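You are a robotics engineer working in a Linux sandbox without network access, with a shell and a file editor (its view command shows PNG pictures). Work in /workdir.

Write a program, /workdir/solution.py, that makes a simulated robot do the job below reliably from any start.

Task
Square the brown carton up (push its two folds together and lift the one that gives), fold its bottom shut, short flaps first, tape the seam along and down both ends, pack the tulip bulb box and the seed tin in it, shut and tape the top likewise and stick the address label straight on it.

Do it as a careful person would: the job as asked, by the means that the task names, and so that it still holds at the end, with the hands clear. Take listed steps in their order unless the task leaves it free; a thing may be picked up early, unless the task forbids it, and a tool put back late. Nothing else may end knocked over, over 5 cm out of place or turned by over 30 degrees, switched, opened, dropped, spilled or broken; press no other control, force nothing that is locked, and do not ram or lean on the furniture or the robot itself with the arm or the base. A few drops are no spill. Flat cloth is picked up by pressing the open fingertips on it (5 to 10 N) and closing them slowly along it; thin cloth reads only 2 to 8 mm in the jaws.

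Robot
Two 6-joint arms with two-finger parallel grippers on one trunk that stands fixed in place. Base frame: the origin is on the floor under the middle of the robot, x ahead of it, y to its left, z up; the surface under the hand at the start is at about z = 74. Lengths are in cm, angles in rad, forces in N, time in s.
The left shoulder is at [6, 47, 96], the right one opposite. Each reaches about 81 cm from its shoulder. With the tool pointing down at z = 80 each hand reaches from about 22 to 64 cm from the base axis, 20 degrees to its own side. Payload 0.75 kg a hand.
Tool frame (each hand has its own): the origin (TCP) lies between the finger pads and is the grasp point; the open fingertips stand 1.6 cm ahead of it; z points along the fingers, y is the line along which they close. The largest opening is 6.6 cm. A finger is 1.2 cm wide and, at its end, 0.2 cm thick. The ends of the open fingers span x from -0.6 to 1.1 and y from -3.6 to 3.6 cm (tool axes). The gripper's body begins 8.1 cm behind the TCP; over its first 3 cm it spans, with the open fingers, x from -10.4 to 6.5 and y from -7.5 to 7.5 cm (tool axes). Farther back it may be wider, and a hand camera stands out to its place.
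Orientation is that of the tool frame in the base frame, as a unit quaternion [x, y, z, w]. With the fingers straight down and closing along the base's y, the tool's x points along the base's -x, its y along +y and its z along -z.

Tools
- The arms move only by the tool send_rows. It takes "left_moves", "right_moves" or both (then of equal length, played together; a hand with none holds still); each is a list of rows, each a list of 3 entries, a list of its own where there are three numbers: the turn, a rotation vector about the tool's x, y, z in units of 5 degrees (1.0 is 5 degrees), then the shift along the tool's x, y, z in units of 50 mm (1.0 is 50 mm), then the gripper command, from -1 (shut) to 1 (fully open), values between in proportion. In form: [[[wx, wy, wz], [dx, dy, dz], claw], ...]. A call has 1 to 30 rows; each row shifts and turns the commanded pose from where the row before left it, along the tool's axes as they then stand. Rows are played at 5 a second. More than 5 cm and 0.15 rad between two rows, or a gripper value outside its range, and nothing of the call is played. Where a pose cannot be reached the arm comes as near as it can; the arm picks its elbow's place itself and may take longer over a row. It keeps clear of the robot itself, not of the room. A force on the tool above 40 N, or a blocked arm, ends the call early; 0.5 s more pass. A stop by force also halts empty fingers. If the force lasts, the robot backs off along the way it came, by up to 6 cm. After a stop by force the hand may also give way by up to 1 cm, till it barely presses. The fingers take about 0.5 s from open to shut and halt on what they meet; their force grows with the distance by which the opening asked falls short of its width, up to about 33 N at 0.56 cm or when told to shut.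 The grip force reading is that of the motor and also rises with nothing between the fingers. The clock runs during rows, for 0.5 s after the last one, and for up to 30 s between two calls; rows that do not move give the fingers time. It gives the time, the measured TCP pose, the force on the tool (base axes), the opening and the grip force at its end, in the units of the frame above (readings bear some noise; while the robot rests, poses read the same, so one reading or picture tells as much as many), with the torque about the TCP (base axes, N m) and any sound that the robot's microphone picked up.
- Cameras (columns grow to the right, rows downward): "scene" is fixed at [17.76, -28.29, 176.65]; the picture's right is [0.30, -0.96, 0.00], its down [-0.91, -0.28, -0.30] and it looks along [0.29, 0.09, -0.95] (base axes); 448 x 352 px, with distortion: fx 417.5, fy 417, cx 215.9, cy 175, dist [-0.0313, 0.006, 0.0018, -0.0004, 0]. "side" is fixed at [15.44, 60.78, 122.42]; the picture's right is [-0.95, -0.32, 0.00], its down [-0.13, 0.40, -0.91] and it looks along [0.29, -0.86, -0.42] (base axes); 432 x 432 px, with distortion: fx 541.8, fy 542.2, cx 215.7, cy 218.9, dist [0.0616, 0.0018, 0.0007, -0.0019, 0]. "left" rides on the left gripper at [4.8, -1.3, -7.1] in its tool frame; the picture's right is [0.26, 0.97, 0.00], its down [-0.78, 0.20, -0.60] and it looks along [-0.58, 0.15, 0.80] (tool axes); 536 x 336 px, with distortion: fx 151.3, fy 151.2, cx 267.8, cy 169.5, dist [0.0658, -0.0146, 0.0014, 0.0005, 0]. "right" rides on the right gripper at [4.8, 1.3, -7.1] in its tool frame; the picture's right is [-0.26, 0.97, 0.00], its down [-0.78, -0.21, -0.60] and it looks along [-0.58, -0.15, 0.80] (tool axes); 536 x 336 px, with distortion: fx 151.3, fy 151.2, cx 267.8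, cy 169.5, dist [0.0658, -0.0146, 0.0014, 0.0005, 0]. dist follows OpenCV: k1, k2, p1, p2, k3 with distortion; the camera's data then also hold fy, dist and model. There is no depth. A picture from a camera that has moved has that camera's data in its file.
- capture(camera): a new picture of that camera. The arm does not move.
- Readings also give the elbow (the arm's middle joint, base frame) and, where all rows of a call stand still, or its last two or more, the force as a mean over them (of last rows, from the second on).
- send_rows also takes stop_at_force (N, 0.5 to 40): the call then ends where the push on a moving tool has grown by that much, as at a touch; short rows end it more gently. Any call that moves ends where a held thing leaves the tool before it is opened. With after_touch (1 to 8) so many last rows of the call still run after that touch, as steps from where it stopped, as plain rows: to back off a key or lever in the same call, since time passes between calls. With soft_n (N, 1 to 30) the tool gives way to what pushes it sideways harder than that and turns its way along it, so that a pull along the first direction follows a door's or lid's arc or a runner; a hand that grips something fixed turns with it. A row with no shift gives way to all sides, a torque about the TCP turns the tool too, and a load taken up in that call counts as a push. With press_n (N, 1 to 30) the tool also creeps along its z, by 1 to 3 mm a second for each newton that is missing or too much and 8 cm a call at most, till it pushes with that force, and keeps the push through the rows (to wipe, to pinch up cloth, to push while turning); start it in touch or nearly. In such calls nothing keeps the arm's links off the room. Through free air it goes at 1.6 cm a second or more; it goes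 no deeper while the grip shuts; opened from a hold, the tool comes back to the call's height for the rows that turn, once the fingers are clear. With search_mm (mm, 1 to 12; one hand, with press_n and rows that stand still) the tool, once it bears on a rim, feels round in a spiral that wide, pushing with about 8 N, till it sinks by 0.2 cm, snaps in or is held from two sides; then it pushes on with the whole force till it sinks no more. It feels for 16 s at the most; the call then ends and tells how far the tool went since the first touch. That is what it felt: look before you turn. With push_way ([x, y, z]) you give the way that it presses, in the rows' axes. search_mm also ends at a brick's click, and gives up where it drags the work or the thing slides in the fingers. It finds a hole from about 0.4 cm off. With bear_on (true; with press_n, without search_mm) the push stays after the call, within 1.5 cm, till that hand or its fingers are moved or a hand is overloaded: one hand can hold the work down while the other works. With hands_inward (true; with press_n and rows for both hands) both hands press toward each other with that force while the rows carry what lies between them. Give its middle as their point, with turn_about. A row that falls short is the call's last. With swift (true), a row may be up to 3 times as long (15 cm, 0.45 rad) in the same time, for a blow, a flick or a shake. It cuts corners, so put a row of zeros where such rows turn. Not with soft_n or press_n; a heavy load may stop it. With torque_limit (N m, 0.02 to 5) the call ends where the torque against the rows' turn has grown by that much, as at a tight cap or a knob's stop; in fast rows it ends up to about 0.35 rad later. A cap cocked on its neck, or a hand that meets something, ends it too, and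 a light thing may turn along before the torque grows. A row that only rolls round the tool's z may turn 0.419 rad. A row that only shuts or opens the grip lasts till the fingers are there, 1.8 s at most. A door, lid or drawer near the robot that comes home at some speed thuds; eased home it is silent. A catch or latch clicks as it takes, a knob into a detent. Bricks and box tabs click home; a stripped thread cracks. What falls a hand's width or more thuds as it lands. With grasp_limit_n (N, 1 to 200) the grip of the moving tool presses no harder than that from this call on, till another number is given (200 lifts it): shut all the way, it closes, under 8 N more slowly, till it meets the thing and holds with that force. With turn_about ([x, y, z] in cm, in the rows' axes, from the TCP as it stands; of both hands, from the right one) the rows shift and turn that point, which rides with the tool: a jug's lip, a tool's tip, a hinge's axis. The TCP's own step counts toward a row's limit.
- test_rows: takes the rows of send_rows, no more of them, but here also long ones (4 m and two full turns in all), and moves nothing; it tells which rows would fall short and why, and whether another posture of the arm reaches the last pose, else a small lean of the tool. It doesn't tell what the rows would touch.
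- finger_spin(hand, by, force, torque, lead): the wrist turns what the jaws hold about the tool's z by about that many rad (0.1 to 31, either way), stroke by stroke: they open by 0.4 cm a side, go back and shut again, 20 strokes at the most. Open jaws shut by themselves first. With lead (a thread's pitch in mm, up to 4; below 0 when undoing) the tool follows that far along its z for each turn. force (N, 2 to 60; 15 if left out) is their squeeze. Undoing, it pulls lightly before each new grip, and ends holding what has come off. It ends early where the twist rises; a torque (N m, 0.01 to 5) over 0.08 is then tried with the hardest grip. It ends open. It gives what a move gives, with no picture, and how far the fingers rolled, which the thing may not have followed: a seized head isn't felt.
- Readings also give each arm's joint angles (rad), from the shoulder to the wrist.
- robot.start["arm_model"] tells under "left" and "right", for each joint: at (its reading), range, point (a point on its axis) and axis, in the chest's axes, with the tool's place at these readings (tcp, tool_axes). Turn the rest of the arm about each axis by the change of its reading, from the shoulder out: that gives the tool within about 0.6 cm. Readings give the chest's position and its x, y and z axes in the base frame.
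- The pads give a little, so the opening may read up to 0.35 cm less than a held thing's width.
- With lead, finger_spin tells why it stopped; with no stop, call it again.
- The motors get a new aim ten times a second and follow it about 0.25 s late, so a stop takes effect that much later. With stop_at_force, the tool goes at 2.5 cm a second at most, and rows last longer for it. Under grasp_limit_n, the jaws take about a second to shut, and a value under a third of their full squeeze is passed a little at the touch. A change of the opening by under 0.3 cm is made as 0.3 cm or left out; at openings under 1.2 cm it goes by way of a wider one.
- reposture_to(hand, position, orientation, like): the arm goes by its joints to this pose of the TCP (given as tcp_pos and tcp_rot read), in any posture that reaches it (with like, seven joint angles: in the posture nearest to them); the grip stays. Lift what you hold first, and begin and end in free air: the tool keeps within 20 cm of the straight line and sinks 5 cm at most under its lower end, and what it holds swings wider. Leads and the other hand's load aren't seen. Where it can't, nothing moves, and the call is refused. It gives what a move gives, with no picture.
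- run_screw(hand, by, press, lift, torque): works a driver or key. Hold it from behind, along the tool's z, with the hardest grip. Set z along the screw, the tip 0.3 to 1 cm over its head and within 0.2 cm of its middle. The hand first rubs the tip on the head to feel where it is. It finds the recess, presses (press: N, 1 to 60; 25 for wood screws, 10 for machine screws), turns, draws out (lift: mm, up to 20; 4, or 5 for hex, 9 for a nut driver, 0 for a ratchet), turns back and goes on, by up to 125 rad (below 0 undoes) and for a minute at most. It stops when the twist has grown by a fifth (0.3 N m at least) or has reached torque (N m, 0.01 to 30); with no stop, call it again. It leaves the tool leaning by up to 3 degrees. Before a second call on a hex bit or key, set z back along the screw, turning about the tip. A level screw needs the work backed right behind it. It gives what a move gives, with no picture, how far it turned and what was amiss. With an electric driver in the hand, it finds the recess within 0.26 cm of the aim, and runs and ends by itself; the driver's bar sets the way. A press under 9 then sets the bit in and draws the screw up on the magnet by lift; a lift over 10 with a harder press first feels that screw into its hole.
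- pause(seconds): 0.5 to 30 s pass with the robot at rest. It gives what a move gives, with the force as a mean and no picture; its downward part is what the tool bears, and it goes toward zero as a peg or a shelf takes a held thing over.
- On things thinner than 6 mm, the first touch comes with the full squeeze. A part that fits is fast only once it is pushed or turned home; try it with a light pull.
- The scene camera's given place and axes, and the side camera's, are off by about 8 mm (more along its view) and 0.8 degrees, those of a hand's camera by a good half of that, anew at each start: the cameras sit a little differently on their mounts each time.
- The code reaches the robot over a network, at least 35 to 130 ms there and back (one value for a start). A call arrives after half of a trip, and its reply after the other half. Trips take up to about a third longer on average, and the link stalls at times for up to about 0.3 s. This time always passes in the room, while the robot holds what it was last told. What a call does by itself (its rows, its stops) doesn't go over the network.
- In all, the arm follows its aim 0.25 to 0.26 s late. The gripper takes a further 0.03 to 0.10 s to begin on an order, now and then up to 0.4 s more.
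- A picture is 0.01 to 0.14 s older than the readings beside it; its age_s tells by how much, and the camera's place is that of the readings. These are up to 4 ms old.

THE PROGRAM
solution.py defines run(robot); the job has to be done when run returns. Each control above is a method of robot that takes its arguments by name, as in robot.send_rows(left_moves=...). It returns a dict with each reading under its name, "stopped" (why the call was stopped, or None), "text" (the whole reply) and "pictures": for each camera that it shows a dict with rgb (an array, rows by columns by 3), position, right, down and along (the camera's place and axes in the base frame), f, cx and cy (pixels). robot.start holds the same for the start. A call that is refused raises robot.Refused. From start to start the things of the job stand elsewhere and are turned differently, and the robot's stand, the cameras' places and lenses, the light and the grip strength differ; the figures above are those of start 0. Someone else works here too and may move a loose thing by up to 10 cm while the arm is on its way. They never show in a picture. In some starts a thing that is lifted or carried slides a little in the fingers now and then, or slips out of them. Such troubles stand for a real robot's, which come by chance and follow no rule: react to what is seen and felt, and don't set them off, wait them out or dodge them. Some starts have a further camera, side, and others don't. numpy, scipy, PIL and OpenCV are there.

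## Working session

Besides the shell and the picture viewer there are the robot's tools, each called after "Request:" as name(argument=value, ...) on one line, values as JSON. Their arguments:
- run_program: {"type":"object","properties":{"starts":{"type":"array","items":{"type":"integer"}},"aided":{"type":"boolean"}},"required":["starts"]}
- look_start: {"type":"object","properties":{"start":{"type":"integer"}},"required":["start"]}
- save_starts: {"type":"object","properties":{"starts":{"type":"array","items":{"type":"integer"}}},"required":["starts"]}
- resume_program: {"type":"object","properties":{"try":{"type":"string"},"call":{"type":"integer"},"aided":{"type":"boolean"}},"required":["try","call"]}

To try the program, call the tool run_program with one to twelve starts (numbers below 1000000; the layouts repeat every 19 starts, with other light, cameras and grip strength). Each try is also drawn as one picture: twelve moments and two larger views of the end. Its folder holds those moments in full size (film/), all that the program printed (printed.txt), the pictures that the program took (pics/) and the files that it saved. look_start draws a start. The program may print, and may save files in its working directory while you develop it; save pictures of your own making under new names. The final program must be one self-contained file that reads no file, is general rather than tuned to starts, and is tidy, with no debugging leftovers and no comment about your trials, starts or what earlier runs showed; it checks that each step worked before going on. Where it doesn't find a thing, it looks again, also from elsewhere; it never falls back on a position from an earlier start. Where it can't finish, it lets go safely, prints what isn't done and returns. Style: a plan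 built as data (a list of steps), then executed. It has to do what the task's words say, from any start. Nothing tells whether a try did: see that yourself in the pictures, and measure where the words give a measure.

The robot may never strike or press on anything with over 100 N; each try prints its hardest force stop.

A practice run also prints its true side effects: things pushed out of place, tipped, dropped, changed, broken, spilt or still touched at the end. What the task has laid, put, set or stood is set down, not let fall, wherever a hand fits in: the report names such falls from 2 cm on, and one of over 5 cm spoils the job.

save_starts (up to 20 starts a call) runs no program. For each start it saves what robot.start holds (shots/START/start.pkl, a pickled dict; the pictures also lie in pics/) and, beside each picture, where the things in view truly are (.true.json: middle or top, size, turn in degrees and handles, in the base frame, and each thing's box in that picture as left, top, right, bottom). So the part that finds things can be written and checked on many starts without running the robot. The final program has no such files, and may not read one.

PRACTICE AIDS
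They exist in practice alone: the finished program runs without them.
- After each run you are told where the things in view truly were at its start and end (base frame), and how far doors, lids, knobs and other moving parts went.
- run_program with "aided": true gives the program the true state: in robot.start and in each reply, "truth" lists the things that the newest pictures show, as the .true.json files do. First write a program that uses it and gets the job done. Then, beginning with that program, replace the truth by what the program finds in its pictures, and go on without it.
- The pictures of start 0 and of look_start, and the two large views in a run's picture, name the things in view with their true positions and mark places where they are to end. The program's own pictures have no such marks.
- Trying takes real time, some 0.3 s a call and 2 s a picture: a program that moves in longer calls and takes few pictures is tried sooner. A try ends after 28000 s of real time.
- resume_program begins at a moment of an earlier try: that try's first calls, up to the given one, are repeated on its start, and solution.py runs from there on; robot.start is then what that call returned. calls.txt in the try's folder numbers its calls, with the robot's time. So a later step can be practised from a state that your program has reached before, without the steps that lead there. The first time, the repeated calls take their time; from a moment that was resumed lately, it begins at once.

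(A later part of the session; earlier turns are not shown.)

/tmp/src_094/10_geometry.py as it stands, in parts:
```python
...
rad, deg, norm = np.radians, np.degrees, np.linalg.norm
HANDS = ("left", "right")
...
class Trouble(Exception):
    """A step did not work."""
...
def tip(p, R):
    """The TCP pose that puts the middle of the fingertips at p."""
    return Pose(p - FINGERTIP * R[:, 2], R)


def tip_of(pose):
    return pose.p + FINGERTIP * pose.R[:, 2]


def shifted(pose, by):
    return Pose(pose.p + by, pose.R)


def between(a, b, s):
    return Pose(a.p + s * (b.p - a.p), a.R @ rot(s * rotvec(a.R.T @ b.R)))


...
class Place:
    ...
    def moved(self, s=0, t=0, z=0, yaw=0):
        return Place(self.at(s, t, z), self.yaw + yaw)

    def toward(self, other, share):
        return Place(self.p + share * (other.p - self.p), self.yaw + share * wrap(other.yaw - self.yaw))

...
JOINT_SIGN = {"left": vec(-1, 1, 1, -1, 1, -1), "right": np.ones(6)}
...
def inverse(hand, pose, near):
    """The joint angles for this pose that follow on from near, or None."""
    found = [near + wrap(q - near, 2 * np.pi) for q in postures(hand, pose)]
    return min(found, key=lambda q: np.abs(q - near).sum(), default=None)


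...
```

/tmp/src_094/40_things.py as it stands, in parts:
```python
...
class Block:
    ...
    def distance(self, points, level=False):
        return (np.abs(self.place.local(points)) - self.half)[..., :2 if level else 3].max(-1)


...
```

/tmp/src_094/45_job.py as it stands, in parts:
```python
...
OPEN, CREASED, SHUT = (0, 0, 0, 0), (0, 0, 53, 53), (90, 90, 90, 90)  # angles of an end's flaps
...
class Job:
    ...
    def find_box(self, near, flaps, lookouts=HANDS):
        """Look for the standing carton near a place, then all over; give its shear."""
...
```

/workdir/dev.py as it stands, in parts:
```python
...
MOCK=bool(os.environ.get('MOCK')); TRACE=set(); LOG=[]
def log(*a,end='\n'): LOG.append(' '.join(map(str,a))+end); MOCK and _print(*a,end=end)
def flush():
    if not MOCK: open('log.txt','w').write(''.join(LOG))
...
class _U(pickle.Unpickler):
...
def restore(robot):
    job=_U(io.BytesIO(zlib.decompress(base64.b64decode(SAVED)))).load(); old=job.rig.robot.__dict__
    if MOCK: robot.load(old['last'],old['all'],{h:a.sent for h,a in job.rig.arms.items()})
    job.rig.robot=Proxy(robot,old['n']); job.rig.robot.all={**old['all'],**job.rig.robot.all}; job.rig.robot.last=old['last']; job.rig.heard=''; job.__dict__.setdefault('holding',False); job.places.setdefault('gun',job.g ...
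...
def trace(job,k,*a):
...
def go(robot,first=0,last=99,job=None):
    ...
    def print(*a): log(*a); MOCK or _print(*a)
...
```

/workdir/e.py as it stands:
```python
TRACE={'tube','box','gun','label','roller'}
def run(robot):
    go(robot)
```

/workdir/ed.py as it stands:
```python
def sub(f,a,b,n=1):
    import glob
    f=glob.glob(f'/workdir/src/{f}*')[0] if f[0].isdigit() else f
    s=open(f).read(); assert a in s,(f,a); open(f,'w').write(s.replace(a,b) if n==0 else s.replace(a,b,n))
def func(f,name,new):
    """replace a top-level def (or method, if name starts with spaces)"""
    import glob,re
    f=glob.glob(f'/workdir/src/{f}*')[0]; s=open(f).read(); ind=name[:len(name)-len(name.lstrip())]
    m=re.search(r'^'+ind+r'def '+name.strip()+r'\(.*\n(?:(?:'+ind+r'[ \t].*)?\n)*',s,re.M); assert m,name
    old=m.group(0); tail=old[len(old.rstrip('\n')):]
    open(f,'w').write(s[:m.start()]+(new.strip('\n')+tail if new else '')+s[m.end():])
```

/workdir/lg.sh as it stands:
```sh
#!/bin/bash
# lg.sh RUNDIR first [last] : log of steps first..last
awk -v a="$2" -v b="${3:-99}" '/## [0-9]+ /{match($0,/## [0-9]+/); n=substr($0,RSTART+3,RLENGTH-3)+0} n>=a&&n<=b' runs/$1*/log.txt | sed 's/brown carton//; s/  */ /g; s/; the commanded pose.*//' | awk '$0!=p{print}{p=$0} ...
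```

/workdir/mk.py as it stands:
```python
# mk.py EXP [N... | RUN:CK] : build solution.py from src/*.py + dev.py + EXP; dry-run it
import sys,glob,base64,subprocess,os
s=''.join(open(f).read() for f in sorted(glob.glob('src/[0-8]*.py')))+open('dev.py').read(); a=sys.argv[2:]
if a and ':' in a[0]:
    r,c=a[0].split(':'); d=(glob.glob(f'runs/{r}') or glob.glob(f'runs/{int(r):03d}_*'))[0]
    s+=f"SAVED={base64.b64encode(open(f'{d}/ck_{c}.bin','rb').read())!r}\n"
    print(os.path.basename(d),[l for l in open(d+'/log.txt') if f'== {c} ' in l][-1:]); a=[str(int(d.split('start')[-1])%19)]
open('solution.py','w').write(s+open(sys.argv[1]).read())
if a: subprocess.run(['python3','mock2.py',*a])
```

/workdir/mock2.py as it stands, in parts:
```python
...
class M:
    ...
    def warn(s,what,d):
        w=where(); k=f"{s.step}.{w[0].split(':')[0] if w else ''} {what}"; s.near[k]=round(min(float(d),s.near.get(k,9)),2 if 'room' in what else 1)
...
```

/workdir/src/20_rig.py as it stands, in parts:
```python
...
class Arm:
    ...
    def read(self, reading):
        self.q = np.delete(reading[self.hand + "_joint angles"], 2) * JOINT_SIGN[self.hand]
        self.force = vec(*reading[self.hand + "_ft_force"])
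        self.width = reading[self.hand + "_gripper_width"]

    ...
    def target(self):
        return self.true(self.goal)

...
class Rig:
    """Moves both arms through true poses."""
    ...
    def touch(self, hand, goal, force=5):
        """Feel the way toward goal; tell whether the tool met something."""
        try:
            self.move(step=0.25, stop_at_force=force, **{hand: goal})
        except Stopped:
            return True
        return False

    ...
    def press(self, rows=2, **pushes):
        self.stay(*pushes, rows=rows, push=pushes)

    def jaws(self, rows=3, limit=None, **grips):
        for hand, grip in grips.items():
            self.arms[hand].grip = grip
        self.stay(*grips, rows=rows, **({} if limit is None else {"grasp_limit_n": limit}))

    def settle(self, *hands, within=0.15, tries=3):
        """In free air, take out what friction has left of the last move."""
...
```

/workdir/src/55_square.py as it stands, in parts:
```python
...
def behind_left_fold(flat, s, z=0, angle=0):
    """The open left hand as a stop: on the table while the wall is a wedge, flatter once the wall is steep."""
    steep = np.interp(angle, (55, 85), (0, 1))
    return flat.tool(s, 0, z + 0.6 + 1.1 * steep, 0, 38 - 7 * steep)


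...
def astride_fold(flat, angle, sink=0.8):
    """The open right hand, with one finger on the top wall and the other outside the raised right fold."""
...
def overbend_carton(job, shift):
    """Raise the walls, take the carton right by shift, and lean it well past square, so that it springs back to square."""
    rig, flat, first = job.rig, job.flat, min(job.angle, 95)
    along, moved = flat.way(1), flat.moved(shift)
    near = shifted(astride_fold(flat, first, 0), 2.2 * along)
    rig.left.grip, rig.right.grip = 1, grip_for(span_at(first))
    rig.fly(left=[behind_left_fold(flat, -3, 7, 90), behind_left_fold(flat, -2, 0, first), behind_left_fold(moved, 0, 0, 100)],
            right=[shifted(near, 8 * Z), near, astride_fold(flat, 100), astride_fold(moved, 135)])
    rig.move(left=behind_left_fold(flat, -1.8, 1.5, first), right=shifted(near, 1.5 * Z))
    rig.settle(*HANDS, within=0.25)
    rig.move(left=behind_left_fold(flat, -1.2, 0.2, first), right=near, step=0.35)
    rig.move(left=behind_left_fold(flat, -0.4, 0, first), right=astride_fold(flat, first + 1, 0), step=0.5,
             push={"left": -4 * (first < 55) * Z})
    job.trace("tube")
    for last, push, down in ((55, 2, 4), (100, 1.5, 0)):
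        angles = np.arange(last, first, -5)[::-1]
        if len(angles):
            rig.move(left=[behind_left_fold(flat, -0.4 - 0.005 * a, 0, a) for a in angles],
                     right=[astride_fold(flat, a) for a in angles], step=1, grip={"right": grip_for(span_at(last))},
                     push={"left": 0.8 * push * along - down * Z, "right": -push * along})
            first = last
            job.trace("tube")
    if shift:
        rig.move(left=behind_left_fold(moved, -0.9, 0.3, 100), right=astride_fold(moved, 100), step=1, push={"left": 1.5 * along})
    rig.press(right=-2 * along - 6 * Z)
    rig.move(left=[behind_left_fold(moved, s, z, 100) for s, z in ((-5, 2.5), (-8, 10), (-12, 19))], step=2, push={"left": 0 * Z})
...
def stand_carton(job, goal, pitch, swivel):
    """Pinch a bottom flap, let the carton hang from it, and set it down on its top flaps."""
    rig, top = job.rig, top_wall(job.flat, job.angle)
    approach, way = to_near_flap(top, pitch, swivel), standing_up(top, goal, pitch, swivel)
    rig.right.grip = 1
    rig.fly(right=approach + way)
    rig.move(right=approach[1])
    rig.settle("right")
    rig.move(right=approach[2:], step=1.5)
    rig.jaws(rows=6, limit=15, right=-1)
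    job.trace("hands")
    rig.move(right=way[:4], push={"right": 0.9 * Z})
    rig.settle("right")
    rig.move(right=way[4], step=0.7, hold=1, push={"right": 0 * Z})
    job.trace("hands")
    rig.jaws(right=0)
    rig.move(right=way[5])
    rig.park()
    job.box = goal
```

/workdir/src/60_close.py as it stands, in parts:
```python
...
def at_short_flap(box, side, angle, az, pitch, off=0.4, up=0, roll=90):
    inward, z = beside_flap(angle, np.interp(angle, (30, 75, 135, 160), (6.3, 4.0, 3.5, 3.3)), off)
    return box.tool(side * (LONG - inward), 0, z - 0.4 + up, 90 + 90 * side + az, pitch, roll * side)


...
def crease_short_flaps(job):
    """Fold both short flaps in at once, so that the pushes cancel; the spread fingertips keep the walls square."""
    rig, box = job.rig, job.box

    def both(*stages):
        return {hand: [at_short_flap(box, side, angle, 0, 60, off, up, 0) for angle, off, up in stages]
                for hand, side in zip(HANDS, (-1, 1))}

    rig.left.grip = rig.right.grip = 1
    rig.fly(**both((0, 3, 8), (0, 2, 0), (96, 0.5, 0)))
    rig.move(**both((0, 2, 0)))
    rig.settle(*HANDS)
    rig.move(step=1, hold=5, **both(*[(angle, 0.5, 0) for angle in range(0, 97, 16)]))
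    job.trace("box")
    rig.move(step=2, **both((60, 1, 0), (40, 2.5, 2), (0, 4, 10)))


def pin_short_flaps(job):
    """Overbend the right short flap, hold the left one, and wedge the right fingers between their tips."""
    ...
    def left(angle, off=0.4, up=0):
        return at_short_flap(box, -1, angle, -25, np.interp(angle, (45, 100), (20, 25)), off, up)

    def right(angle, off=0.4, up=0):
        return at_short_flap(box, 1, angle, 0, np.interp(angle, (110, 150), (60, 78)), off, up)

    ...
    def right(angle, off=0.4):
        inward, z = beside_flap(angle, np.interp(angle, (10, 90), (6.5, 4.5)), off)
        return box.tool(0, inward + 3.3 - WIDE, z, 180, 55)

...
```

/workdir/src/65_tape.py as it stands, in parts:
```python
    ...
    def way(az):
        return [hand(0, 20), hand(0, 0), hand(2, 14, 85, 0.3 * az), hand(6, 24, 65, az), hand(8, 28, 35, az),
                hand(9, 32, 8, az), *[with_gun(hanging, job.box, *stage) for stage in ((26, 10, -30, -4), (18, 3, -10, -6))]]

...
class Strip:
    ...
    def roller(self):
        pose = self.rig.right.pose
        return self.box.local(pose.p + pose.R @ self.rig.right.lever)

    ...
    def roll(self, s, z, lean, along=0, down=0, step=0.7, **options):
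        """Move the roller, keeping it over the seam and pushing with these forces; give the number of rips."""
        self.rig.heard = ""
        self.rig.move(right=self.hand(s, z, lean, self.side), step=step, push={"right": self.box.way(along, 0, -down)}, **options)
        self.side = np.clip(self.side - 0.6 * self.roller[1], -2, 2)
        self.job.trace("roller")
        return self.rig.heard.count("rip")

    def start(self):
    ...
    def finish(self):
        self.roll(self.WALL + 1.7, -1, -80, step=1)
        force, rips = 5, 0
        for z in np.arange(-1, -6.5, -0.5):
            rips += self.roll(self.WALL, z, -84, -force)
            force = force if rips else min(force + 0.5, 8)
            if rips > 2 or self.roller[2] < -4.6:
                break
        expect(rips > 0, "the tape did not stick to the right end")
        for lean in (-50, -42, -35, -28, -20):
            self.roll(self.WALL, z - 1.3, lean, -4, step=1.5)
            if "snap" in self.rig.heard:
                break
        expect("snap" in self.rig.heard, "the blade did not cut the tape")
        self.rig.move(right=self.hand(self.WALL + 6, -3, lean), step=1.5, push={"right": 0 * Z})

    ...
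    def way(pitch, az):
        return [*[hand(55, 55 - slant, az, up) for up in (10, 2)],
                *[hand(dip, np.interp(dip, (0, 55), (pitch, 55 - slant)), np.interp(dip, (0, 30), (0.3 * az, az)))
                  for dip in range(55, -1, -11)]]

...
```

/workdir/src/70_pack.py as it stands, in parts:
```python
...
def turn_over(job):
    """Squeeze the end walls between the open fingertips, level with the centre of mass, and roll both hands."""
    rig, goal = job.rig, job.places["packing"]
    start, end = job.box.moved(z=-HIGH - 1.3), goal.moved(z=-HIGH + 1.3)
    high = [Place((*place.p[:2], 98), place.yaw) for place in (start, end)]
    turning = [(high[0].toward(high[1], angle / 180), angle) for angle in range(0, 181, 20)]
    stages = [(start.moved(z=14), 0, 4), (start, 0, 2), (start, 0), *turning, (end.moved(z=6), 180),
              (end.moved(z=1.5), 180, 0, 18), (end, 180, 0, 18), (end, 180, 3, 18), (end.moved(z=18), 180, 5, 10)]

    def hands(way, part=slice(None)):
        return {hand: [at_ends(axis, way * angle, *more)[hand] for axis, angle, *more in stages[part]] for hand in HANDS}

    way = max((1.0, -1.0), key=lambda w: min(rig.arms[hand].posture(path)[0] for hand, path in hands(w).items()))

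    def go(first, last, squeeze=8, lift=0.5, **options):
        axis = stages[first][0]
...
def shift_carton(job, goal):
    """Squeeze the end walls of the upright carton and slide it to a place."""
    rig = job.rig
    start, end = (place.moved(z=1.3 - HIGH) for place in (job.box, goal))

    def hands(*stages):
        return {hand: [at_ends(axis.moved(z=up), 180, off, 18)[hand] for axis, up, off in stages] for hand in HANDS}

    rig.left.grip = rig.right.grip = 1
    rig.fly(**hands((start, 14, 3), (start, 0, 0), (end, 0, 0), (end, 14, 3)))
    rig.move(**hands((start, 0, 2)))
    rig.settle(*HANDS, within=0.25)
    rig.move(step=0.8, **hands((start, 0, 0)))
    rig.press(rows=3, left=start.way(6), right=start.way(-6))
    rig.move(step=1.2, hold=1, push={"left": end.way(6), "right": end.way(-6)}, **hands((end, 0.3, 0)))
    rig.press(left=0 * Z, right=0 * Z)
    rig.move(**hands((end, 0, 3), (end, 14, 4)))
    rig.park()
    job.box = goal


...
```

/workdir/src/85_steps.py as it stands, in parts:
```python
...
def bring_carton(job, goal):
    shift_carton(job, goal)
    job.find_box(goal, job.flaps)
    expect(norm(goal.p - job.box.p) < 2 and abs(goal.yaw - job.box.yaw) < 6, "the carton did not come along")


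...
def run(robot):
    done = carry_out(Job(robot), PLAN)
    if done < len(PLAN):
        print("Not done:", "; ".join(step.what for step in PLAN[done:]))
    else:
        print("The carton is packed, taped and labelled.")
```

```bash
cd /workdir
W=130 ./lg.sh 097_start2 6 6; W=170 ./lg.sh 097_start13 7 7;  W=130 ./lg.sh 097_start7 13; W=150 ./lg.sh 097_start3 7; grep -h REFUSED runs/097*/log.txt
```

```text
## 6 square the carton up
 see lying carton (34.5,-5.2,-94) [24.3] m=0.99 #130 | c=[ 33.2 -22.8 77.2] yaw=-93 ez=0.00 a=[ 1. -0.06 0. ]
 [ 139 ['stopped in row 4 (left hand): the force on the tool passed its limit at 40 N (the readings are from after the stop)
Trouble with 'square the carton up': stopped in row 4 (left hand): the force on the tool passed its limit at 40 N (the readings ar
## 6 square the carton up
 see lying carton (34.6,-5.2,-94) [24.2] m=0.99 #146 | c=[ 33.2 -22.8 77.2] yaw=-93 ez=0.00 a=[ 1. -0.06 0. ]
 [ 155 ['stopped in row 4 (left hand): the force on the tool passed its limit at 40 N (the readings are from after the stop)
Trouble with 'square the carton up': stopped in row 4 (left hand): the force on the tool passed its limit at 40 N (the readings ar
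GAVE UP at 6
## 7 stand the carton bottom up
 see lying carton (34.1,-19.6,-66) [89.6] m=0.88 #207 | c=[ 38.1 -29.7 81.9] yaw=-66 ez=0.00 a=[0.91 0.41 0. ]
 pinch [ 23 -30]
 l tip [ 19.9 41.4 104.2] err [-0.22 -0. -0.17] [-0.3 0.4 -0.1] F [0. 1. 1.] w 6.6
 r tip [ 32.7 -32.1 89.5] err [ 0.6 -0.13 0.11] [-1.6 -2.7 0.4] F [-2. -1. 3.] w 2.21
 l tip [ 19.9 41.4 104.2] err [-0.22 -0. -0.17] [-0.3 0.4 -0.1] F [-0. 0. 2.] w 6.6
 r tip [ 40. -13.6 92.8] err [ 0.63 -0.25 0.68] [ 0.9 -1. -0.8] F [ 1. -3. 9.] w 1.14
 see standing carton (38.4,-14.1,-103) [-4.1 -0. 0. 0. -0.4 0.3 0. ] m=0.17 #223 | wall [ 2.6 -14.2 -5.2] -14.7
 see standing carton (31.1,-14.5,-80) [ 1.9 -1.5 0. 0. -0. -0. 0.2] m=0.28 #229 | wall [-2.2 -6.8 -5.2] 7.8
 see standing carton (33.0,-16.4,-64) [-3.8 0.1 -1.2 0. 0. -0. 0. ] m=0.20 #233 | wall [-6.5 -6.9 -5.2] 23.6
Trouble with 'stand the carton bottom up': the standing carton is not to be seen
GAVE UP at 7
## 13 turn the carton over
 l tip [33.5 -3.8 98. ] err [ 0.42 0.49 -0.61] [0.9 0.1 0.4] F [-8. 14. -6.] w 6.6
 r tip [ 44.6 -22.5 98. ] err [0.36 0.09 1.13] [ 2.1 0.2 -0.9] F [ 9. -14. -2.] w 6.56
 backB=90 frontB=90 leftB=90 leftW=88 rightB=90 c=[ 39.1 -12.6 99.4] yaw=-59 ez=0.06 a=[ 0.03 -0.05 -1. ]
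 l tip [32.9 6.9 86.6] err [ 0.14 0.53 -0.16] [0.5 0.1 0.6] F [-7. 14. 2.] w 6.6
 r tip [ 41.7 -13. 86.5] err [0.01 0.39 0.61] [ 1.3 0.6 -0.6] F [ 4. -12. 2.] w 6.56
 backB=90 frontB=90 leftB=90 leftW=88 rightB=90 c=[37. -2.4 85.4] yaw=-68 ez=0.03 a=[-0.01 0.03 1. ]
 [ 373 ['stopped in row 8 (left hand): the force on the tool passed its limit at 46 N (the readings are from after the stop)
Trouble with 'turn the carton over': stopped in row 8 (left hand): the force on the tool passed its limit at 46 N (the readings ar
GAVE UP at 13
## 7 stand the carton bottom up
 see lying carton (33.8,-4.8,-68) [92.9] m=0.92 #195 | front err [ 0.7 -0.2] 0.6
 pinch [13 0]
 l tip [ 20.6 42.2 104.3] err [-0.14 -0.04 0.25] [-0.3 -0.4 -0.2] F [-1. 1. -2.] w 6.56
 r tip [ 31.4 -16.4 89.5] err [0.13 0.2 0.23] [ 0.4 -0.3 -0. ] F [-0. -2. 2.] w 0.34
 l tip [ 20.6 42.2 104.3] err [-0.14 -0.04 0.25] [-0.3 -0.4 -0.2] F [-2. -0. -1.] w 6.56
 r tip [45.4 -8.3 92.8] err [ 0.27 -0.01 0.25] [ 0.1 -0.6 -0.5] F [8. 8. 2.] w 0.28
 see standing carton (39.3,-12.3,-61) [ 1.3 6. 1. -1.9 1.9 -0.1 0.1] m=0.40 #211 | wall [-0.5 -8.3 -5.2] 0.7
== 8 call 211 t 347
## 8 fold the bottom's short flaps
 see standing carton (39.3,-12.3,-61) [ 1.3 6. 1. -1.9 1.9 -0.1 0.1] m=0.40 #211 | wall [-0.5 -8.3 -5.2] 0.7
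 l tip [36. -6.3 91.4] err [ 0.3 -0.03 0.74] [-0.5 -0.5 0.2] F [-2. 4. 10.] w 6.56
 r tip [ 42.5 -18.3 91.4] err [ 1.03 -1.22 -0. ] [-0.4 -0.4 -1.7] F [ 3. -5. 3.] w 6.58
 leftB=85 leftW=87 rightB=9 c=[ 37.4 -10.2 86.6] yaw=-61 ez=0.00 a=[ 0. 0. -1.]
 see standing carton (37.8,-9.8,-59) [ 1.6 3.2 0.2 53. 53. -0. 0.1] m=0.47 #223 | wall [-0.5 -8.3 -5.2] -0.2
== 9 call 223 t 369
## 9 fold the bottom's long flaps
Trouble with 'fold the bottom's long flaps': the fingers did not catch the short flaps
## 8 fold the bottom's short flaps
 see standing carton (36.4,-11.2,-69) [ 5.9 -1.5 0.7 0.3 0. 0.4 0.2] m=0.17 #252 | wall [-3.5 -8.6 -5.2] 14.0
 see standing carton (36.3,-11.5,-63) [ 0.6 -0.4 1.1 -0.8 0. 0.1 -0. ] m=0.20 #258 | wall [-4.6 -7.9 -5.2] 19.9
 see standing carton (38.3,-11.6,-65) [1.4 0. 0. 0. 0. 0. 0. ] m=0.07 #262 | wall [-5.2 -9.9 -5.2] 17.6
Trouble with 'fold the bottom's short flaps': the standing carton is not to be seen
GAVE UP at 8
  REFUSED 161 reposture_to left [ 0.74 -0.14  0.    2.11 -1.73 -0.7   1.11] [ 0.35 -0.97  0.    2.25 -0.    1.55  0.35] it found no way there; nothing moved
```

```bash
cd /workdir && W=140 ./lg.sh 097_start1 9 11 | head -52; W=110 ./lg.sh 097_start7 11 11 | tail -11; W=110 ./lg.sh 097_start5 11 11 | tail -9;  W=110 ./lg.sh 097_start5 20 20 | tail -11; W=150 ./lg.sh 097_start5 22
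```

```text
## 9 fold the bottom's long flaps
 l tip [30.9 1.7 93.7] err [-0.04 -0.05 0.2 ] [-0.2 -0.3 0. ] F [ 2. -3. -2.] w 0.0
 r tip [ 36.2 -12.6 89.5] err [ 0.2 -0.1 0.03] [-0.1 -0.4 -0.6] F [1. 0. 7.] w 4.0
 leftB=88 leftW=88 rightB=85 c=[ 38.8 -11. 86.6] yaw=-58 ez=0.00 a=[ 0. 0. -1.]
 l tip [41.1 -5.1 91.6] err [-0.45 -0.15 0.22] [ 0.6 0.4 -0.1] F [-1. 2. 19.] w 6.6
 r tip [ 40.3 -19.5 103.5] err [ 0.07 -0.09 -0.01] [-0.1 0.1 -0.2] F [ 1. 0. -4.] w 1.69
 backB=90 leftB=90 leftW=89 rightB=90 c=[ 38.4 -11. 86.6] yaw=-57 ez=0.00 a=[ 0. 0. -1.]
 l tip [41.1 -5.1 91.6] err [-0.76 -0.45 0.29] [ 0.6 0.4 -0.5] F [-2. 0. 17.] w 6.6
 r tip [ 38.7 -11.2 92.2] err [ 0.16 -0.08 0.03] [-1.4 -1.2 -0.4] F [-0. 4. 23.] w 6.51
 backB=90 backT=-3 frontB=90 frontT=5 leftB=90 leftW=89 rightB=90 c=[ 38. -11.2 86.6] yaw=-57 ez=0.00 a=[ 0. 0. -1.]
 see standing carton (37.8,-11.5,-58) [ 1.3 90. 90. 90. 90. 0.3 0.3] m=0.74 #267 | backB=89 backT=-4 frontB=90 frontT=7 leftB=90 leftW=89 ri
== 10 call 267 t 439
## 10 take the tape gun
 see standing carton (37.8,-11.5,-58) [ 1.3 90. 90. 90. 90. 0.3 0.3] m=0.74 #267 | backB=89 backT=-4 frontB=90 frontT=7 leftB=90 leftW=89 ri
 see tape gun (40.1,-63.5,8) m=0.73 #267
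 see held [42.4 0.3 0.5 0.3 0.7 -0. ] m=0.58 #279 true 43.6 [-0.1 0.4 0.7] roller err [0.3 0.4 0.3]
== 11 call 279 t 460
## 11 tape the bottom
 [-12.6 -0. -5. ] [-12.6 -0.2 -5.1] [-5. 7. -1.] 2.17 true [-12.4 -0.7 -4.6] lean -2
RIP [-10.1 0.1 -5. ] [-9.2 0.9 -4.5] [-13. 7. -3.] 2.35 true [-12. 0.1 -4.2] lean -9
RIP [-10.1 -0.4 -4.5] [-8.6 0.5 -4. ] [-11. 6. -3.] 2.44 true [-12.2 -0.3 -3.8] lean -11
 [-10.1 -0.8 -4. ] [-8.3 0.2 -3.5] [-10. 5. -5.] 2.48 true [-12.1 -0.9 -3.3] lean -11
 [-10.1 -0.9 -3.3] [-8.3 0.2 -2.7] [-8. 1. -9.] 2.48 true [-12.1 -0.8 -2.4] lean -11
 [-10.1 -1. -1.5] [-8.3 0.2 -0.9] [-8. 0. -9.] 2.48 true [-12.1 -1. -0.6] lean -11
 [-11.5 -1.1 -0.3] [-9.6 -0.1 0.6] [ 2. -5. -7.] 2.29 true [-11.3 -1. 0.7] lean -5
 [-11.5 -1.1 1.7] [-10.5 -0.8 2. ] [ 5. -5. -8.] 2.17 true [-10.7 -1.4 2.2] lean -3
 [-9.3 -0.6 1.7] [-8.5 -0.4 1.7] [-5. 7. -0.] 2.17 true [-8.6 -1.1 1.9] lean -2
 [-9. -0.3 1.4] [-9.3 -1.4 1.2] [-4. 5. 6.] 2.17 true [-9.2 -1.9 1.5] lean -4
 [-6. 0.5 1.4] [-7.2 -0.9 1.3] [-4. 5. 6.] 2.17 true [-7.1 -1.4 1.4] lean -8
 [-3.1 1.1 1.4] [-3.5 -0.4 1.3] [-2. 3. 6.] 2.17 true [-3.4 -0.7 1.4] lean -10
SNAP [-0.2 1.3 1.4] [1.3 0.2 1.3] [-1. 4. 10.] 2.17 true [ 1.6 -0.3 1.4] lean -14
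 [2.6 1.2 1.4] [ 5.9 -0.2 1.1] [-1. -0. 11.] 2.21 true [ 4.8 -0.2 1.3] lean -21
 [5.5 1.4 1.4] [ 9.9 -0.7 -0.7] [-1. -0. 14.] 2.56 true [ 5.7 -1.3 1.1] lean -36
 [8.4 1.8 1.4] [17.9 -2.7 -5.2] [-2. -2. -5.] 2.17 true [19.2 -7.6 -4.5] lean -19
Trouble with 'tape the bottom': the tape did not stick to the seam
 gun [50.4, -61.5, 99.0] 6.0 67 [75.1, 105.7]
 r tip [ 51.3 -62. 98.9] err [ 0.01 -0.07 0.02] [ 0.4 -0.1 -0.4] F [ 1. -0. -2.] w 2.17
 gun [40.7, -63.7, 76.7] 9.0 2 [73.7, 80.4]
 r tip [ 40.6 -63.5 76. ] err [ 0.82 -0.65 1.12] [-0.8 -2.1 -0.9] F [-6. 2. 14.] w 2.19
## 10 take the tape gun
 see standing carton (39.8,-11.0,-46) [ 1. 90. 90. 90. 90. 0.3 0. ] m=0.65 #335 | backB=90 backT=-15 frontB=53 leftB=90 leftW=87 rightB=90 c
 see tape gun (40.7,-63.9,7) m=0.74 #335
Trouble with 'take the tape gun': the right hand cannot work at [ 42. -64. 98.]
## 10 take the tape gun
 see standing carton (39.8,-11.0,-46) [ 0.9 90. 90. 90. 90. 0.3 -0.1] m=0.66 #337 | backB=90 backT=-16 frontB=53 leftB=90 leftW=87 rightB=90
 see tape gun (40.7,-64.0,7) m=0.73 #337
Trouble with 'take the tape gun': the right hand cannot work at [ 42. -64. 98.]
## 10 take the tape gun
 see standing carton (39.8,-11.0,-46) [ 1. 90. 90. 90. 90. 0.3 0. ] m=0.65 #339 | backB=90 backT=-16 frontB=53 leftB=90 leftW=87 rightB=90 c
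 see tape gun (40.7,-63.9,7) m=0.73 #339
Trouble with 'take the tape gun': the right hand cannot work at [ 42. -64. 98.]
## 10 take the tape gun
RIP [12.1 0.1 -1.5] [12.6 -0. -1.5] [10. -1. -1.] 2.26 true [13.3 1. -4.2] lean -76
 [12.1 0.1 -2. ] [12.5 0.1 -1.8] [11. -0. -2.] 2.26 true [13.4 1. -4.7] lean -75
 [12.1 0.1 -2.5] [12.6 0.1 -2.3] [10. -0. -1.] 2.26 true [13.3 1. -5.1] lean -76
 [12.1 0. -3. ] [12.6 0. -2.8] [ 9. -2. -2.] 2.26 true [13.4 1. -5.8] lean -75
 [12.1 0. -3.5] [12.6 0. -3.3] [10. -1. -1.] 2.26 true [13.3 1. -6.1] lean -76
 [12.1 -0. -4. ] [12.6 0. -3.8] [ 9. -2. -1.] 2.26 true [13.3 1. -6.6] lean -76
 [12.1 -0. -4.5] [12.6 0. -4.4] [ 9. -1. -0.] 2.26 true [13.4 1.1 -7.3] lean -75
 [12.1 -0. -5. ] [12.5 0. -4.9] [ 8. -3. -1.] 2.26 true [13.3 1. -7.7] lean -76
 [12.1 -0.1 -6.3] [11.2 1.1 -4.7] [10. 5. -5.] 2.26 true [13.3 2.3 -6.3] lean -45
SNAP [12.1 -0.7 -6.3] [11.2 0.8 -4.6] [11. 6. -5.] 2.28 true [13.4 1.8 -5.8] lean -37
== 12 call 337 t 516
 [12.1 0.3 -2.5] [11.7 -0.1 -2.1] [ 7. -1. -2.] 2.23 true [12.3 1.1 -3.9] lean -79
RIP [12.1 0.3 -3. ] [11.6 -0.1 -2.6] [ 5. -3. -1.] 2.25 true [12.3 1.1 -4.5] lean -79
 [12.1 0.4 -3.5] [11.7 -0.1 -3.2] [ 3. -5. -1.] 2.25 true [12.3 0.9 -4.9] lean -80
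 [12.1 0.4 -4. ] [11.7 -0.1 -3.6] [ 3. -5. -2.] 2.25 true [12.4 1.2 -5.5] lean -79
 [12.1 0.5 -4.5] [11.7 -0. -4.1] [ 2. -5. -1.] 2.25 true [12.3 1. -6. ] lean -79
 [12.1 0.5 -5. ] [11.7 -0. -4.6] [ 3. -4. -1.] 2.25 true [12.4 1.4 -6.5] lean -79
 [12.1 0.5 -6.3] [10.4 1.4 -4.5] [ 9. 6. -5.] 2.27 true [12.5 2.6 -5.9] lean -46
SNAP [12.1 -0.3 -6.3] [10.4 1. -4.3] [ 9. 6. -6.] 2.27 true [12.5 2.1 -5.3] lean -39
== 12 call 342 t 521
RIP [13.6 1.5 1.4] [13.9 1.5 1.7] [-3. -3. -3.] 2.17 true [13.7 2.1 1.1] lean -58
 [13.8 0.6 -1. ] [14.1 0.6 -0.7] [-5. -5. -2.] 2.17 true [13.6 1. -1.2] lean -79
RIP [12.1 0.3 -1. ] [12.2 -0.3 -0.7] [10. 1. -2.] 2.25 true [12.2 0. -2.7] lean -79
 [12.1 0.5 -1.5] [12.1 -0.3 -1.1] [ 4. -4. -0.] 2.25 true [12.2 0. -3.2] lean -79
 [12.1 0.7 -2. ] [12.1 -0.1 -1.6] [ 3. -4. -2.] 2.25 true [12.2 0.1 -3.8] lean -78
RIP [12.1 0.7 -2.5] [12.1 -0. -2.2] [ 3. -3. -1.] 2.25 true [12.2 0.2 -4.4] lean -78
 [12.1 0.7 -3. ] [12.1 -0. -2.8] [ 4. -5. -0.] 2.25 true [12.2 0.2 -4.9] lean -78
SNAP, RIP [12.1 0.8 -3.5] [12. 0. -3.4] [ 4. -5. -1.] 2.25 true [12.1 0.4 -5.5] lean -78
 [12.1 0.7 -4.8] [10.5 1.3 -3.1] [ 7. 6. -5.] 2.3 true [12.1 1.5 -5. ] lean -46
SNAP [12.1 -0. -4.8] [10.4 0.9 -2.8] [ 8. 7. -7.] 2.3 true [12.2 1.3 -4.6] lean -39
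== 21 call 613 t 917
## 22 make room at the label feeder
 see label (59.1,3.7,24) m=0.96 #634 err [0. 0.1] -1
 az [ -2. -10. 0.]
 see standing carton (43.4,-16.8,-64) [-0.8 90. 90. 90. 90. 0. 0. ] m=0.91 #651 | wall [ 0. 7.7 -5.2] 0.0
Trouble with 'make room at the label feeder': the carton did not come along
## 22 make room at the label feeder
 see label (59.1,3.7,25) m=0.96 #655 err [0. 0.1] -0
 az [0. 0. 0.]
== 23 call 655 t 986
## 23 stick the label on
 see label (59.1,3.7,25) m=0.96 #655 err [0. 0.1] -0
 label [-11.9 15.5 10.1] 87 26 [91.9, 97.1]
 az [-40 12]
 label [-0.5 3.6 6.5] -2 28 [88.1, 93.7]
 label [0.1 3.3 1.4] -4 18 [84.4, 87.1]
 label [0.1 3.2 1.4] -4 17 [84.4, 87.1]
 label [-0.1 3.3 0.6] -4 6 [84.4, 85.6]
 label [-3.9 3.5 0.1] 7 0 [84.4, 84.5]
== 24 call 709 t 1061
```

```bash
cd /workdir && cat > /tmp/p.py <<'E'
from ed import *
sub('60','np.interp(angle, (30, 75, 135, 160), (6.3, 4.0, 3.5, 3.3))','np.interp(angle, (60, 160), (4.1, 3.3))')
sub('55','''    rig.move(left=behind_left_fold(flat, -1.8, 1.5, first), right=shifted(near, 1.5 * Z))
    rig.settle(*HANDS, within=0.25)
    rig.move(left=behind_left_fold(flat, -1.2, 0.2, first), right=near, step=0.35)
    rig.move(left=behind_left_fold(flat, -0.4, 0, first), right=astride_fold(flat, first + 1, 0), step=0.5,
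             push={"left": -4 * (first < 55) * Z})
''','''    rig.move(left=behind_left_fold(flat, -1.8, 1.5, first), right=shifted(near, 1.5 * Z))
    rig.move(left=behind_left_fold(flat, -0.9, 1, first), right=near, step=0.5)
    rig.settle(*HANDS, within=0.2)
    if first < 55:
        rig.touch("left", behind_left_fold(flat, -0.9, -0.8, first), 7)
    low = np.clip(rig.left.target.p[2] - behind_left_fold(flat, 0, 0, first).p[2], -0.4, 0.5)
    rig.move(left=behind_left_fold(flat, -0.6, low, first), right=astride_fold(flat, first + 1, 0), step=0.5,
             push={"left": -4 * (first < 55) * Z})
''')
sub('55','behind_left_fold(flat, -0.4 - 0.005 * a, 0, a)','behind_left_fold(flat, -0.4 - 0.005 * a, low * (a < 85), a)')
sub('55','''    rig.jaws(rows=6, limit=15, right=-1)
''','''    for limit in (15, 200):
        if rig.right.width > 0.8:
            rig.jaws(rows=6, limit=limit, right=-1)
''')
sub('65','''        self.roll(self.WALL + 1.7, -1, -80, step=1)
        force, rips = 5, 0
        for z in np.arange(-1, -6.5, -0.5):
            rips += self.roll(self.WALL, z, -84, -force)
            force = force if rips else min(force + 0.5, 8)
            if rips > 2 or self.roller[2] < -4.6:
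                break
''','''        self.roll(self.WALL + 1.7, -0.7, -80, step=1)
        force, rips = 5, 0
        for z in np.arange(-0.7, -6, -0.5):  # held level, the gun droops in the pinch by a further 2 cm
            more = self.roll(self.WALL, z, -84, -force)
            rips, force = rips + more, force if rips + more else min(force + 0.7, 8)
            if self.roller[2] < (-1.3 if more and rips > 1 else -3.5):
                break
''')
E
python3 -c "exec(open('/tmp/p.py').read())"; cat > e2.py <<'E'
TRACE={'box'}
def run(robot):
    job=restore(robot); o=Rig.move; N=[0]
    def move(s,**k):
        if k.get('step')==0.6 and N[0]==1 or k.get('step')==1.2:
            a={h:s.arms[h].target for h in HANDS}; b={h:k[h][0] for h in HANDS}
            job.trace('box')
            if k['step']==0.6:
                for f in (0.33,0.66,1,0):
                    o(s,**{**k,**{h:tip(tip_of(a[h]),between(a[h],b[h],f).R) for h in HANDS}}); job.trace('box'); log(deg(s.left.q).round(),deg(s.right.q).round())
                o(s,step=0.4,**{h:shifted(a[h],-5*Z) for h in HANDS}); job.trace('box'); s.press(left=0*Z,right=0*Z); o(s,left=shifted(s.left.target,4*Y),right=shifted(s.right.target,-4*Y)); raise Trouble('ok')
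            for f in (0.3,0.6,1):
                o(s,**{**k,**{h:between(a[h],b[h],f) for h in HANDS}}); job.trace('box')
            return
        N[0]+=k.get('step')==0.6
        o(s,**k)
    Rig.move=move
    go(robot,13,14,job=job)
    try:
        job.find_box(job.places['packing'],OPEN); bring_carton(job,job.places['top'])
    except Trouble as e: log(e)
    flush()
E
python3 mk.py e2.py 097_start7:13
```

```text
7 calls 42 rows 358 1s {'13.go l stand': 0.2, '13.shift_carton l stand': 0.0} Trouble with 'turn the carton over': ok GAVE UP at 13
097_start7 ['== 13 call 356 t 548\n']
```

Request:
resume_program(try="097_start7", call=356, aided=true)

```text
start 7: the program ran to its end; ended at 616 s after 48 calls; force stops 0; side effects: none; picture: runs/098_start7/film.png
truly, at the start (base frame, cm): brown carton middle [35.8, -10.6, 74.2], turned -88.0 degrees; tulip bulb box middle [29.3, 10.2, 77.5], turned 1.0 degrees; brown carton inside top [31.4, -10.8, 81.8], turned -88.0 degrees; seed tin middle [27.2, 18.5, 77.7], turned -98.0 degrees; address label middle [48.2, 11.4, 81.5], turned -112.0 degrees; label feeder middle [50.6, 10.4, 77.7], turned -112.0 degrees; brown carton left wall middle [35.7, -7.6, 74.8], turned to 2.0 degrees (shut 90.0, open 0.0); brown carton left bottom flap middle [27.2, -7.9, 74.8], turned to 0.0 degrees (shut 90.0, open 0.0); brown carton front bottom flap middle [26.9, -10.9, 74.2], turned to 0.0 degrees (shut 90.0, open 0.0); brown carton left top flap middle [44.2, -7.2, 74.8], turned to 0.0 degrees (shut 90.0, open 0.0); brown carton front top flap middle [44.7, -10.2, 74.2], turned to 0.0 degrees (shut 90.0, open 0.0); brown carton back wall middle [36.4, -25.6, 75.1], turned to 178.0 degrees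 (shut 90.0, open 0.0); brown carton back bottom flap middle [27.5, -25.9, 75.1], turned to 0.0 degrees (shut 90.0, open 0.0); brown carton back top flap middle [45.3, -25.2, 75.1], turned to 0.0 degrees (shut 90.0, open 0.0); leaflet middle [71.6, -12.0, 87.3], turned -90.0 degrees
truly, at the end (base frame, cm): brown carton middle [38.9, -1.8, 78.3], turned -63.0 degrees; tulip bulb box middle [48.2, 24.0, 77.5], turned 1.0 degrees; brown carton inside top [31.0, -5.8, 79.1], turned -63.0 degrees; seed tin middle [33.7, 30.3, 77.7], turned -98.0 degrees; address label middle [48.2, 11.4, 81.5], turned -112.0 degrees; red tape gun middle [36.2, -49.3, 76.9], turned 18.0 degrees; brown carton left top flap middle [33.1, 6.9, 89.7], turned to -0.0 degrees (shut 90.0, open 0.0); brown carton left wall middle [28.7, 4.7, 82.8], turned to 87.6 degrees (shut 90.0, open 0.0)
truly, parts that move: brown carton left wall turns from 90 (shut) to 0 (open) degrees: 2 at the start, 2 to 135 on the way, 87.6 at the end; brown carton left bottom flap turns from 90 (shut) to 0 (open) degrees: 0 at the start, 0 to 92.4 on the way, 88.7 at the end; brown carton front bottom flap turns from 90 (shut) to 0 (open) degrees: 0 at the start, -9.5 to 90.3 on the way, 54.5 at the end; brown carton left top flap turns from 90 (shut) to 0 (open) degrees: 0 at the start, 0 to 0 on the way, -0 at the end; brown carton front top flap turns from 90 (shut) to 0 (open) degrees: 0 at the start, -6.2 to 4.6 on the way, 0.3 at the end; brown carton back wall turns from 90 (shut) to 0 (open) degrees: 178 at the start, 45 to 178 on the way, 92.4 at the end; brown carton back bottom flap turns from 90 (shut) to 0 (open) degrees: 0 at the start, -10.8 to 90.3 on the way, 52.2 at the end; brown carton back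 top flap turns from 90 (shut) to 0 (open) degrees: 0 at the start, -2.1 to 9.2 on the way, 1 at the end
Trouble with 'turn the carton over': ok
GAVE UP at 13
```

```bash
cd /workdir && W=130 ./lg.sh 098 13 | sed 's/backB.*rightB=90//'
```

```text
## 13 turn the carton over
 l tip [33.5 -3.8 98. ] err [1.09 0.71 0.14] [-0.8 0.5 1.3] F [-7. 13. -4.] w 6.6
 r tip [ 44.6 -22.5 98. ] err [0.56 0. 0.73] [ 1.9 1.1 -1.6] F [ 7. -11. -3.] w 6.6
 backB=53 frontB=53 leftB=89 leftW=87 rightB=89 c=[ 42. -11. 99.2] yaw=-54 ez=-0.02 a=[-0.04 0. -1. ]
 l tip [32.9 6.9 86.6] err [-0.06 0.35 -0.25] [ 0.8 -0.8 -0.1] F [-7. 14. 2.] w 6.6
 r tip [ 41.7 -13. 86.5] err [-0.01 0.31 0.6 ] [ 1.5 0.6 -0.4] F [ 5. -11. 2.] w 6.6
 backB=52 frontB=51 leftB=89 leftW=87 rightB=89 c=[34.1 -3.8 86.1] yaw=-75 ez=0.06 a=[-0.06 0.05 1. ]
 l tip [32.9 6.9 86.6] err [-0.06 0.35 -0.25] [ 0.8 -0.8 -0.1] F [-7. 14. 2.] w 6.6
 r tip [ 41.7 -13. 86.5] err [-0.01 0.31 0.6 ] [ 1.5 0.6 -0.4] F [ 5. -11. 2.] w 6.6
 backB=52 frontB=51 leftB=89 leftW=87 rightB=89 c=[34.1 -3.8 86.1] yaw=-75 ez=0.06 a=[-0.06 0.05 1. ]
 l tip [32.9 6.9 86.6] err [0.22 0.21 0.04] [ 0.3 -1.2 -0.1] F [-6. 14. -5.] w 6.6
 r tip [ 41.7 -13. 86.5] err [0.22 0.22 0.59] [ 2.4 0.4 -1. ] F [ 10. -12. -3.] w 6.56
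 backB=56 frontB=52 leftB=89 leftW=87 rightB=89 c=[30. -5.9 82.9] yaw=-68 ez=0.02 a=[-0.5 -0.19 0.84]
[-55. 22. 136. 14. -49. 14.] [ 20. 41. 91. 72. 80. -133.]
 l tip [32.9 6.9 86.6] err [-0. 0.04 0.09] [ 0.2 -1.3 -0.8] F [-6. 13. -4.] w 6.6
 r tip [ 41.7 -13. 86.5] err [0.36 0.07 0.74] [ 2.3 0.6 -1.3] F [ 8. -11. -3.] w 6.56
 backB=55 frontB=52 leftB=89 leftW=87 rightB=89 c=[30.4 -5.8 82.8] yaw=-68 ez=0.01 a=[-0.53 -0.21 0.82]
[-56. 19. 135. 12. -39. 16.] [ 20. 39. 91. 70. 78. -131.]
 l tip [32.9 6.9 86.5] err [0.04 0.01 0.23] [ 0.3 -1.7 -1.3] F [-5. 13. -4.] w 6.6
 r tip [ 41.7 -13. 86.5] err [0.44 0.11 0.77] [ 2.8 0.6 -1.5] F [ 10. -10. -3.] w 6.56
 backB=55 frontB=52 leftB=89 leftW=87 rightB=89 c=[30.5 -5.8 82.8] yaw=-68 ez=0.01 a=[-0.53 -0.21 0.82]
[-58. 16. 132. 8. -28. 19.] [ 21. 38. 91. 68. 76. -130.]
 l tip [32.9 6.9 86.6] err [ 0.15 0.32 -0.09] [ 1.1 -1. -0.2] F [-3. 12. 0.] w 6.58
 r tip [ 41.7 -13. 86.6] err [-0.19 0.25 0.46] [ 1.7 0.4 -0.1] F [ 1. -15. 2.] w 6.56
 backB=55 frontB=52 leftB=89 leftW=87 rightB=89 c=[30.2 -5.6 83. ] yaw=-69 ez=0.02 a=[-0.54 -0.19 0.82]
[-53. 26. 137. 17. -58. 14.] [ 20. 42. 91. 74. 82. -135.]
 l tip [32.9 6.9 81.6] err [1.17 0.44 0.77] [-1.3 -0.6 1.7] F [-5. 14. 6.] w 6.52
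 r tip [ 41.7 -13. 81.5] err [ 0.65 -0.03 0.63] [ 1.8 -0. -1.1] F [ 1. -15. 2.] w 6.56
 backB=79 frontB=79 leftB=89 leftW=87 rightB=89 c=[30.2 -5.9 80.6] yaw=-71 ez=0.00 a=[-0.17 -0.06 0.98]
Trouble with 'turn the carton over': ok
GAVE UP at 13
 see standing carton (32.7,-5.7,-63) [ 0.5 4.7 0. -0.3 0.6 0. 0. ] m=0.24 #394 | leftW=88 wall [-0.6 7.3 -6.1] 0.2
 see standing carton (31.3,-2.8,-63) [ 0.1 6.5 -0.5 0.2 0.1 0. 0. ] m=0.19 #400 | leftW=88 wall [ 2.5 7.3 -6.1] -0.4
 see standing carton (35.2,-3.5,-65) [ 0.1 0. -1.4 0. -0.4 0. 0. ] m=0.19 #404 | leftW=88 wall [ 0. 4.1 -6.1] -2.3
the standing carton is not to be seen
```

```bash
cd /workdir && cat >> dev.py <<'E'
DATA=[]
def _note(s,r,hands,o=Rig.note):
    if not MOCK and not r['stopped']:
        for h in hands:
            a=s.arms[h]; q=np.delete(r[h+'_joint angles'],2)*JOINT_SIGN[h]; c=inverse(h,a.sent,q)
            if c is not None and not a.unsure: DATA.append(np.r_[FIRST,s.robot.n,h=='right',q,c,a.goal,r[h+'_ft_force'],r[h+'_moment'],a.push,a.lever,a.heft])
    return o(s,r,hands)
Rig.note=_note
_flush=flush
def flush():
    _flush()
    if not MOCK: np.save('data.npy',np.array(DATA))
E
cat > mock_extra.py <<'E'
E
sed -i "s/if d<(0.7 if w!='take_label' or n!='feeder' else -0.2): s.warn(h\[0\]+' '+n,d)/if d<(0.7 if w!='take_label' or n!='feeder' else -0.2):\n                            s.warn(h[0]+' '+n,d)\n                            if os.environ.get('D'): i=np.argmin(np.min([b.distance(c) for b in bs],0)); print(s.step,h,n,round(d,1),c[i].round(1),((c[i]-s.p[h].p)@s.p[h].R).round(1),s.p[h].p.round(1),file=sys.stderr)/" mock2.py; rm mock_extra.py; cat > e2.py <<'E'
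def run(robot):
    go(robot,13,14)
E
D=1 python3 mk.py e2.py 097_start7:13 2>&1 | tail -5
```

```text
13 left stand 0.6 [18.4 13.4 84. ] [ 0.  -7.5 -9.8] [29.1  8.  81.1]
13 left stand -0.0 [17.8 14.8 84. ] [ 0.  -7.5 -9.8] [28.5  9.3 81.1]
13 left stand 0.4 [17.9 15.8 84.6] [ 1.3 -7.5 -9.8] [28.4  9.6 82.9]
7 calls 22 rows 229 1s {'13.go l stand': -0.0}
097_start7 ['== 13 call 356 t 548\n']
```

```bash
cd /workdir && cat > /tmp/p.py <<'E'
from ed import *
sub('70','(end.moved(z=1.5), 180, 0, 18), (end, 180, 0, 18), (end, 180, 3, 18)','(end.moved(z=1.5), 180), (end, 180), (end, 180, 2, 10)')
sub('70','''    rig.move(step=1.2, hold=1, push={"left": end.way(6), "right": end.way(-6)}, **hands((end, 0.3, 0)))
''','''    job.trace("box")
    for share in (0.5, 1):
        rig.move(step=1.2, hold=1, push={"left": end.way(6), "right": end.way(-6)}, **hands((start.toward(end, share), 0.3, 0)))
        job.trace("box")
''')
E
python3 -c "exec(open('/tmp/p.py').read())"; python3 mk.py e.py; (python3 mock2.py 6 8 & python3 mock2.py 9 3; wait)
```

```text
6 calls 422 rows 3202 15s {'7.stand_carton r stand': 0.3, '15.carry l stand': 0.4}
8 calls 422 rows 3196 15s {'7.stand_carton r stand': 0.5, '23.take_label l stand': -0.0}
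9 calls 408 rows 3167 15s {'7.stand_carton r stand': 0.6}
3 calls 422 rows 3231 15s {'7.stand_carton r stand': 0.5}
```

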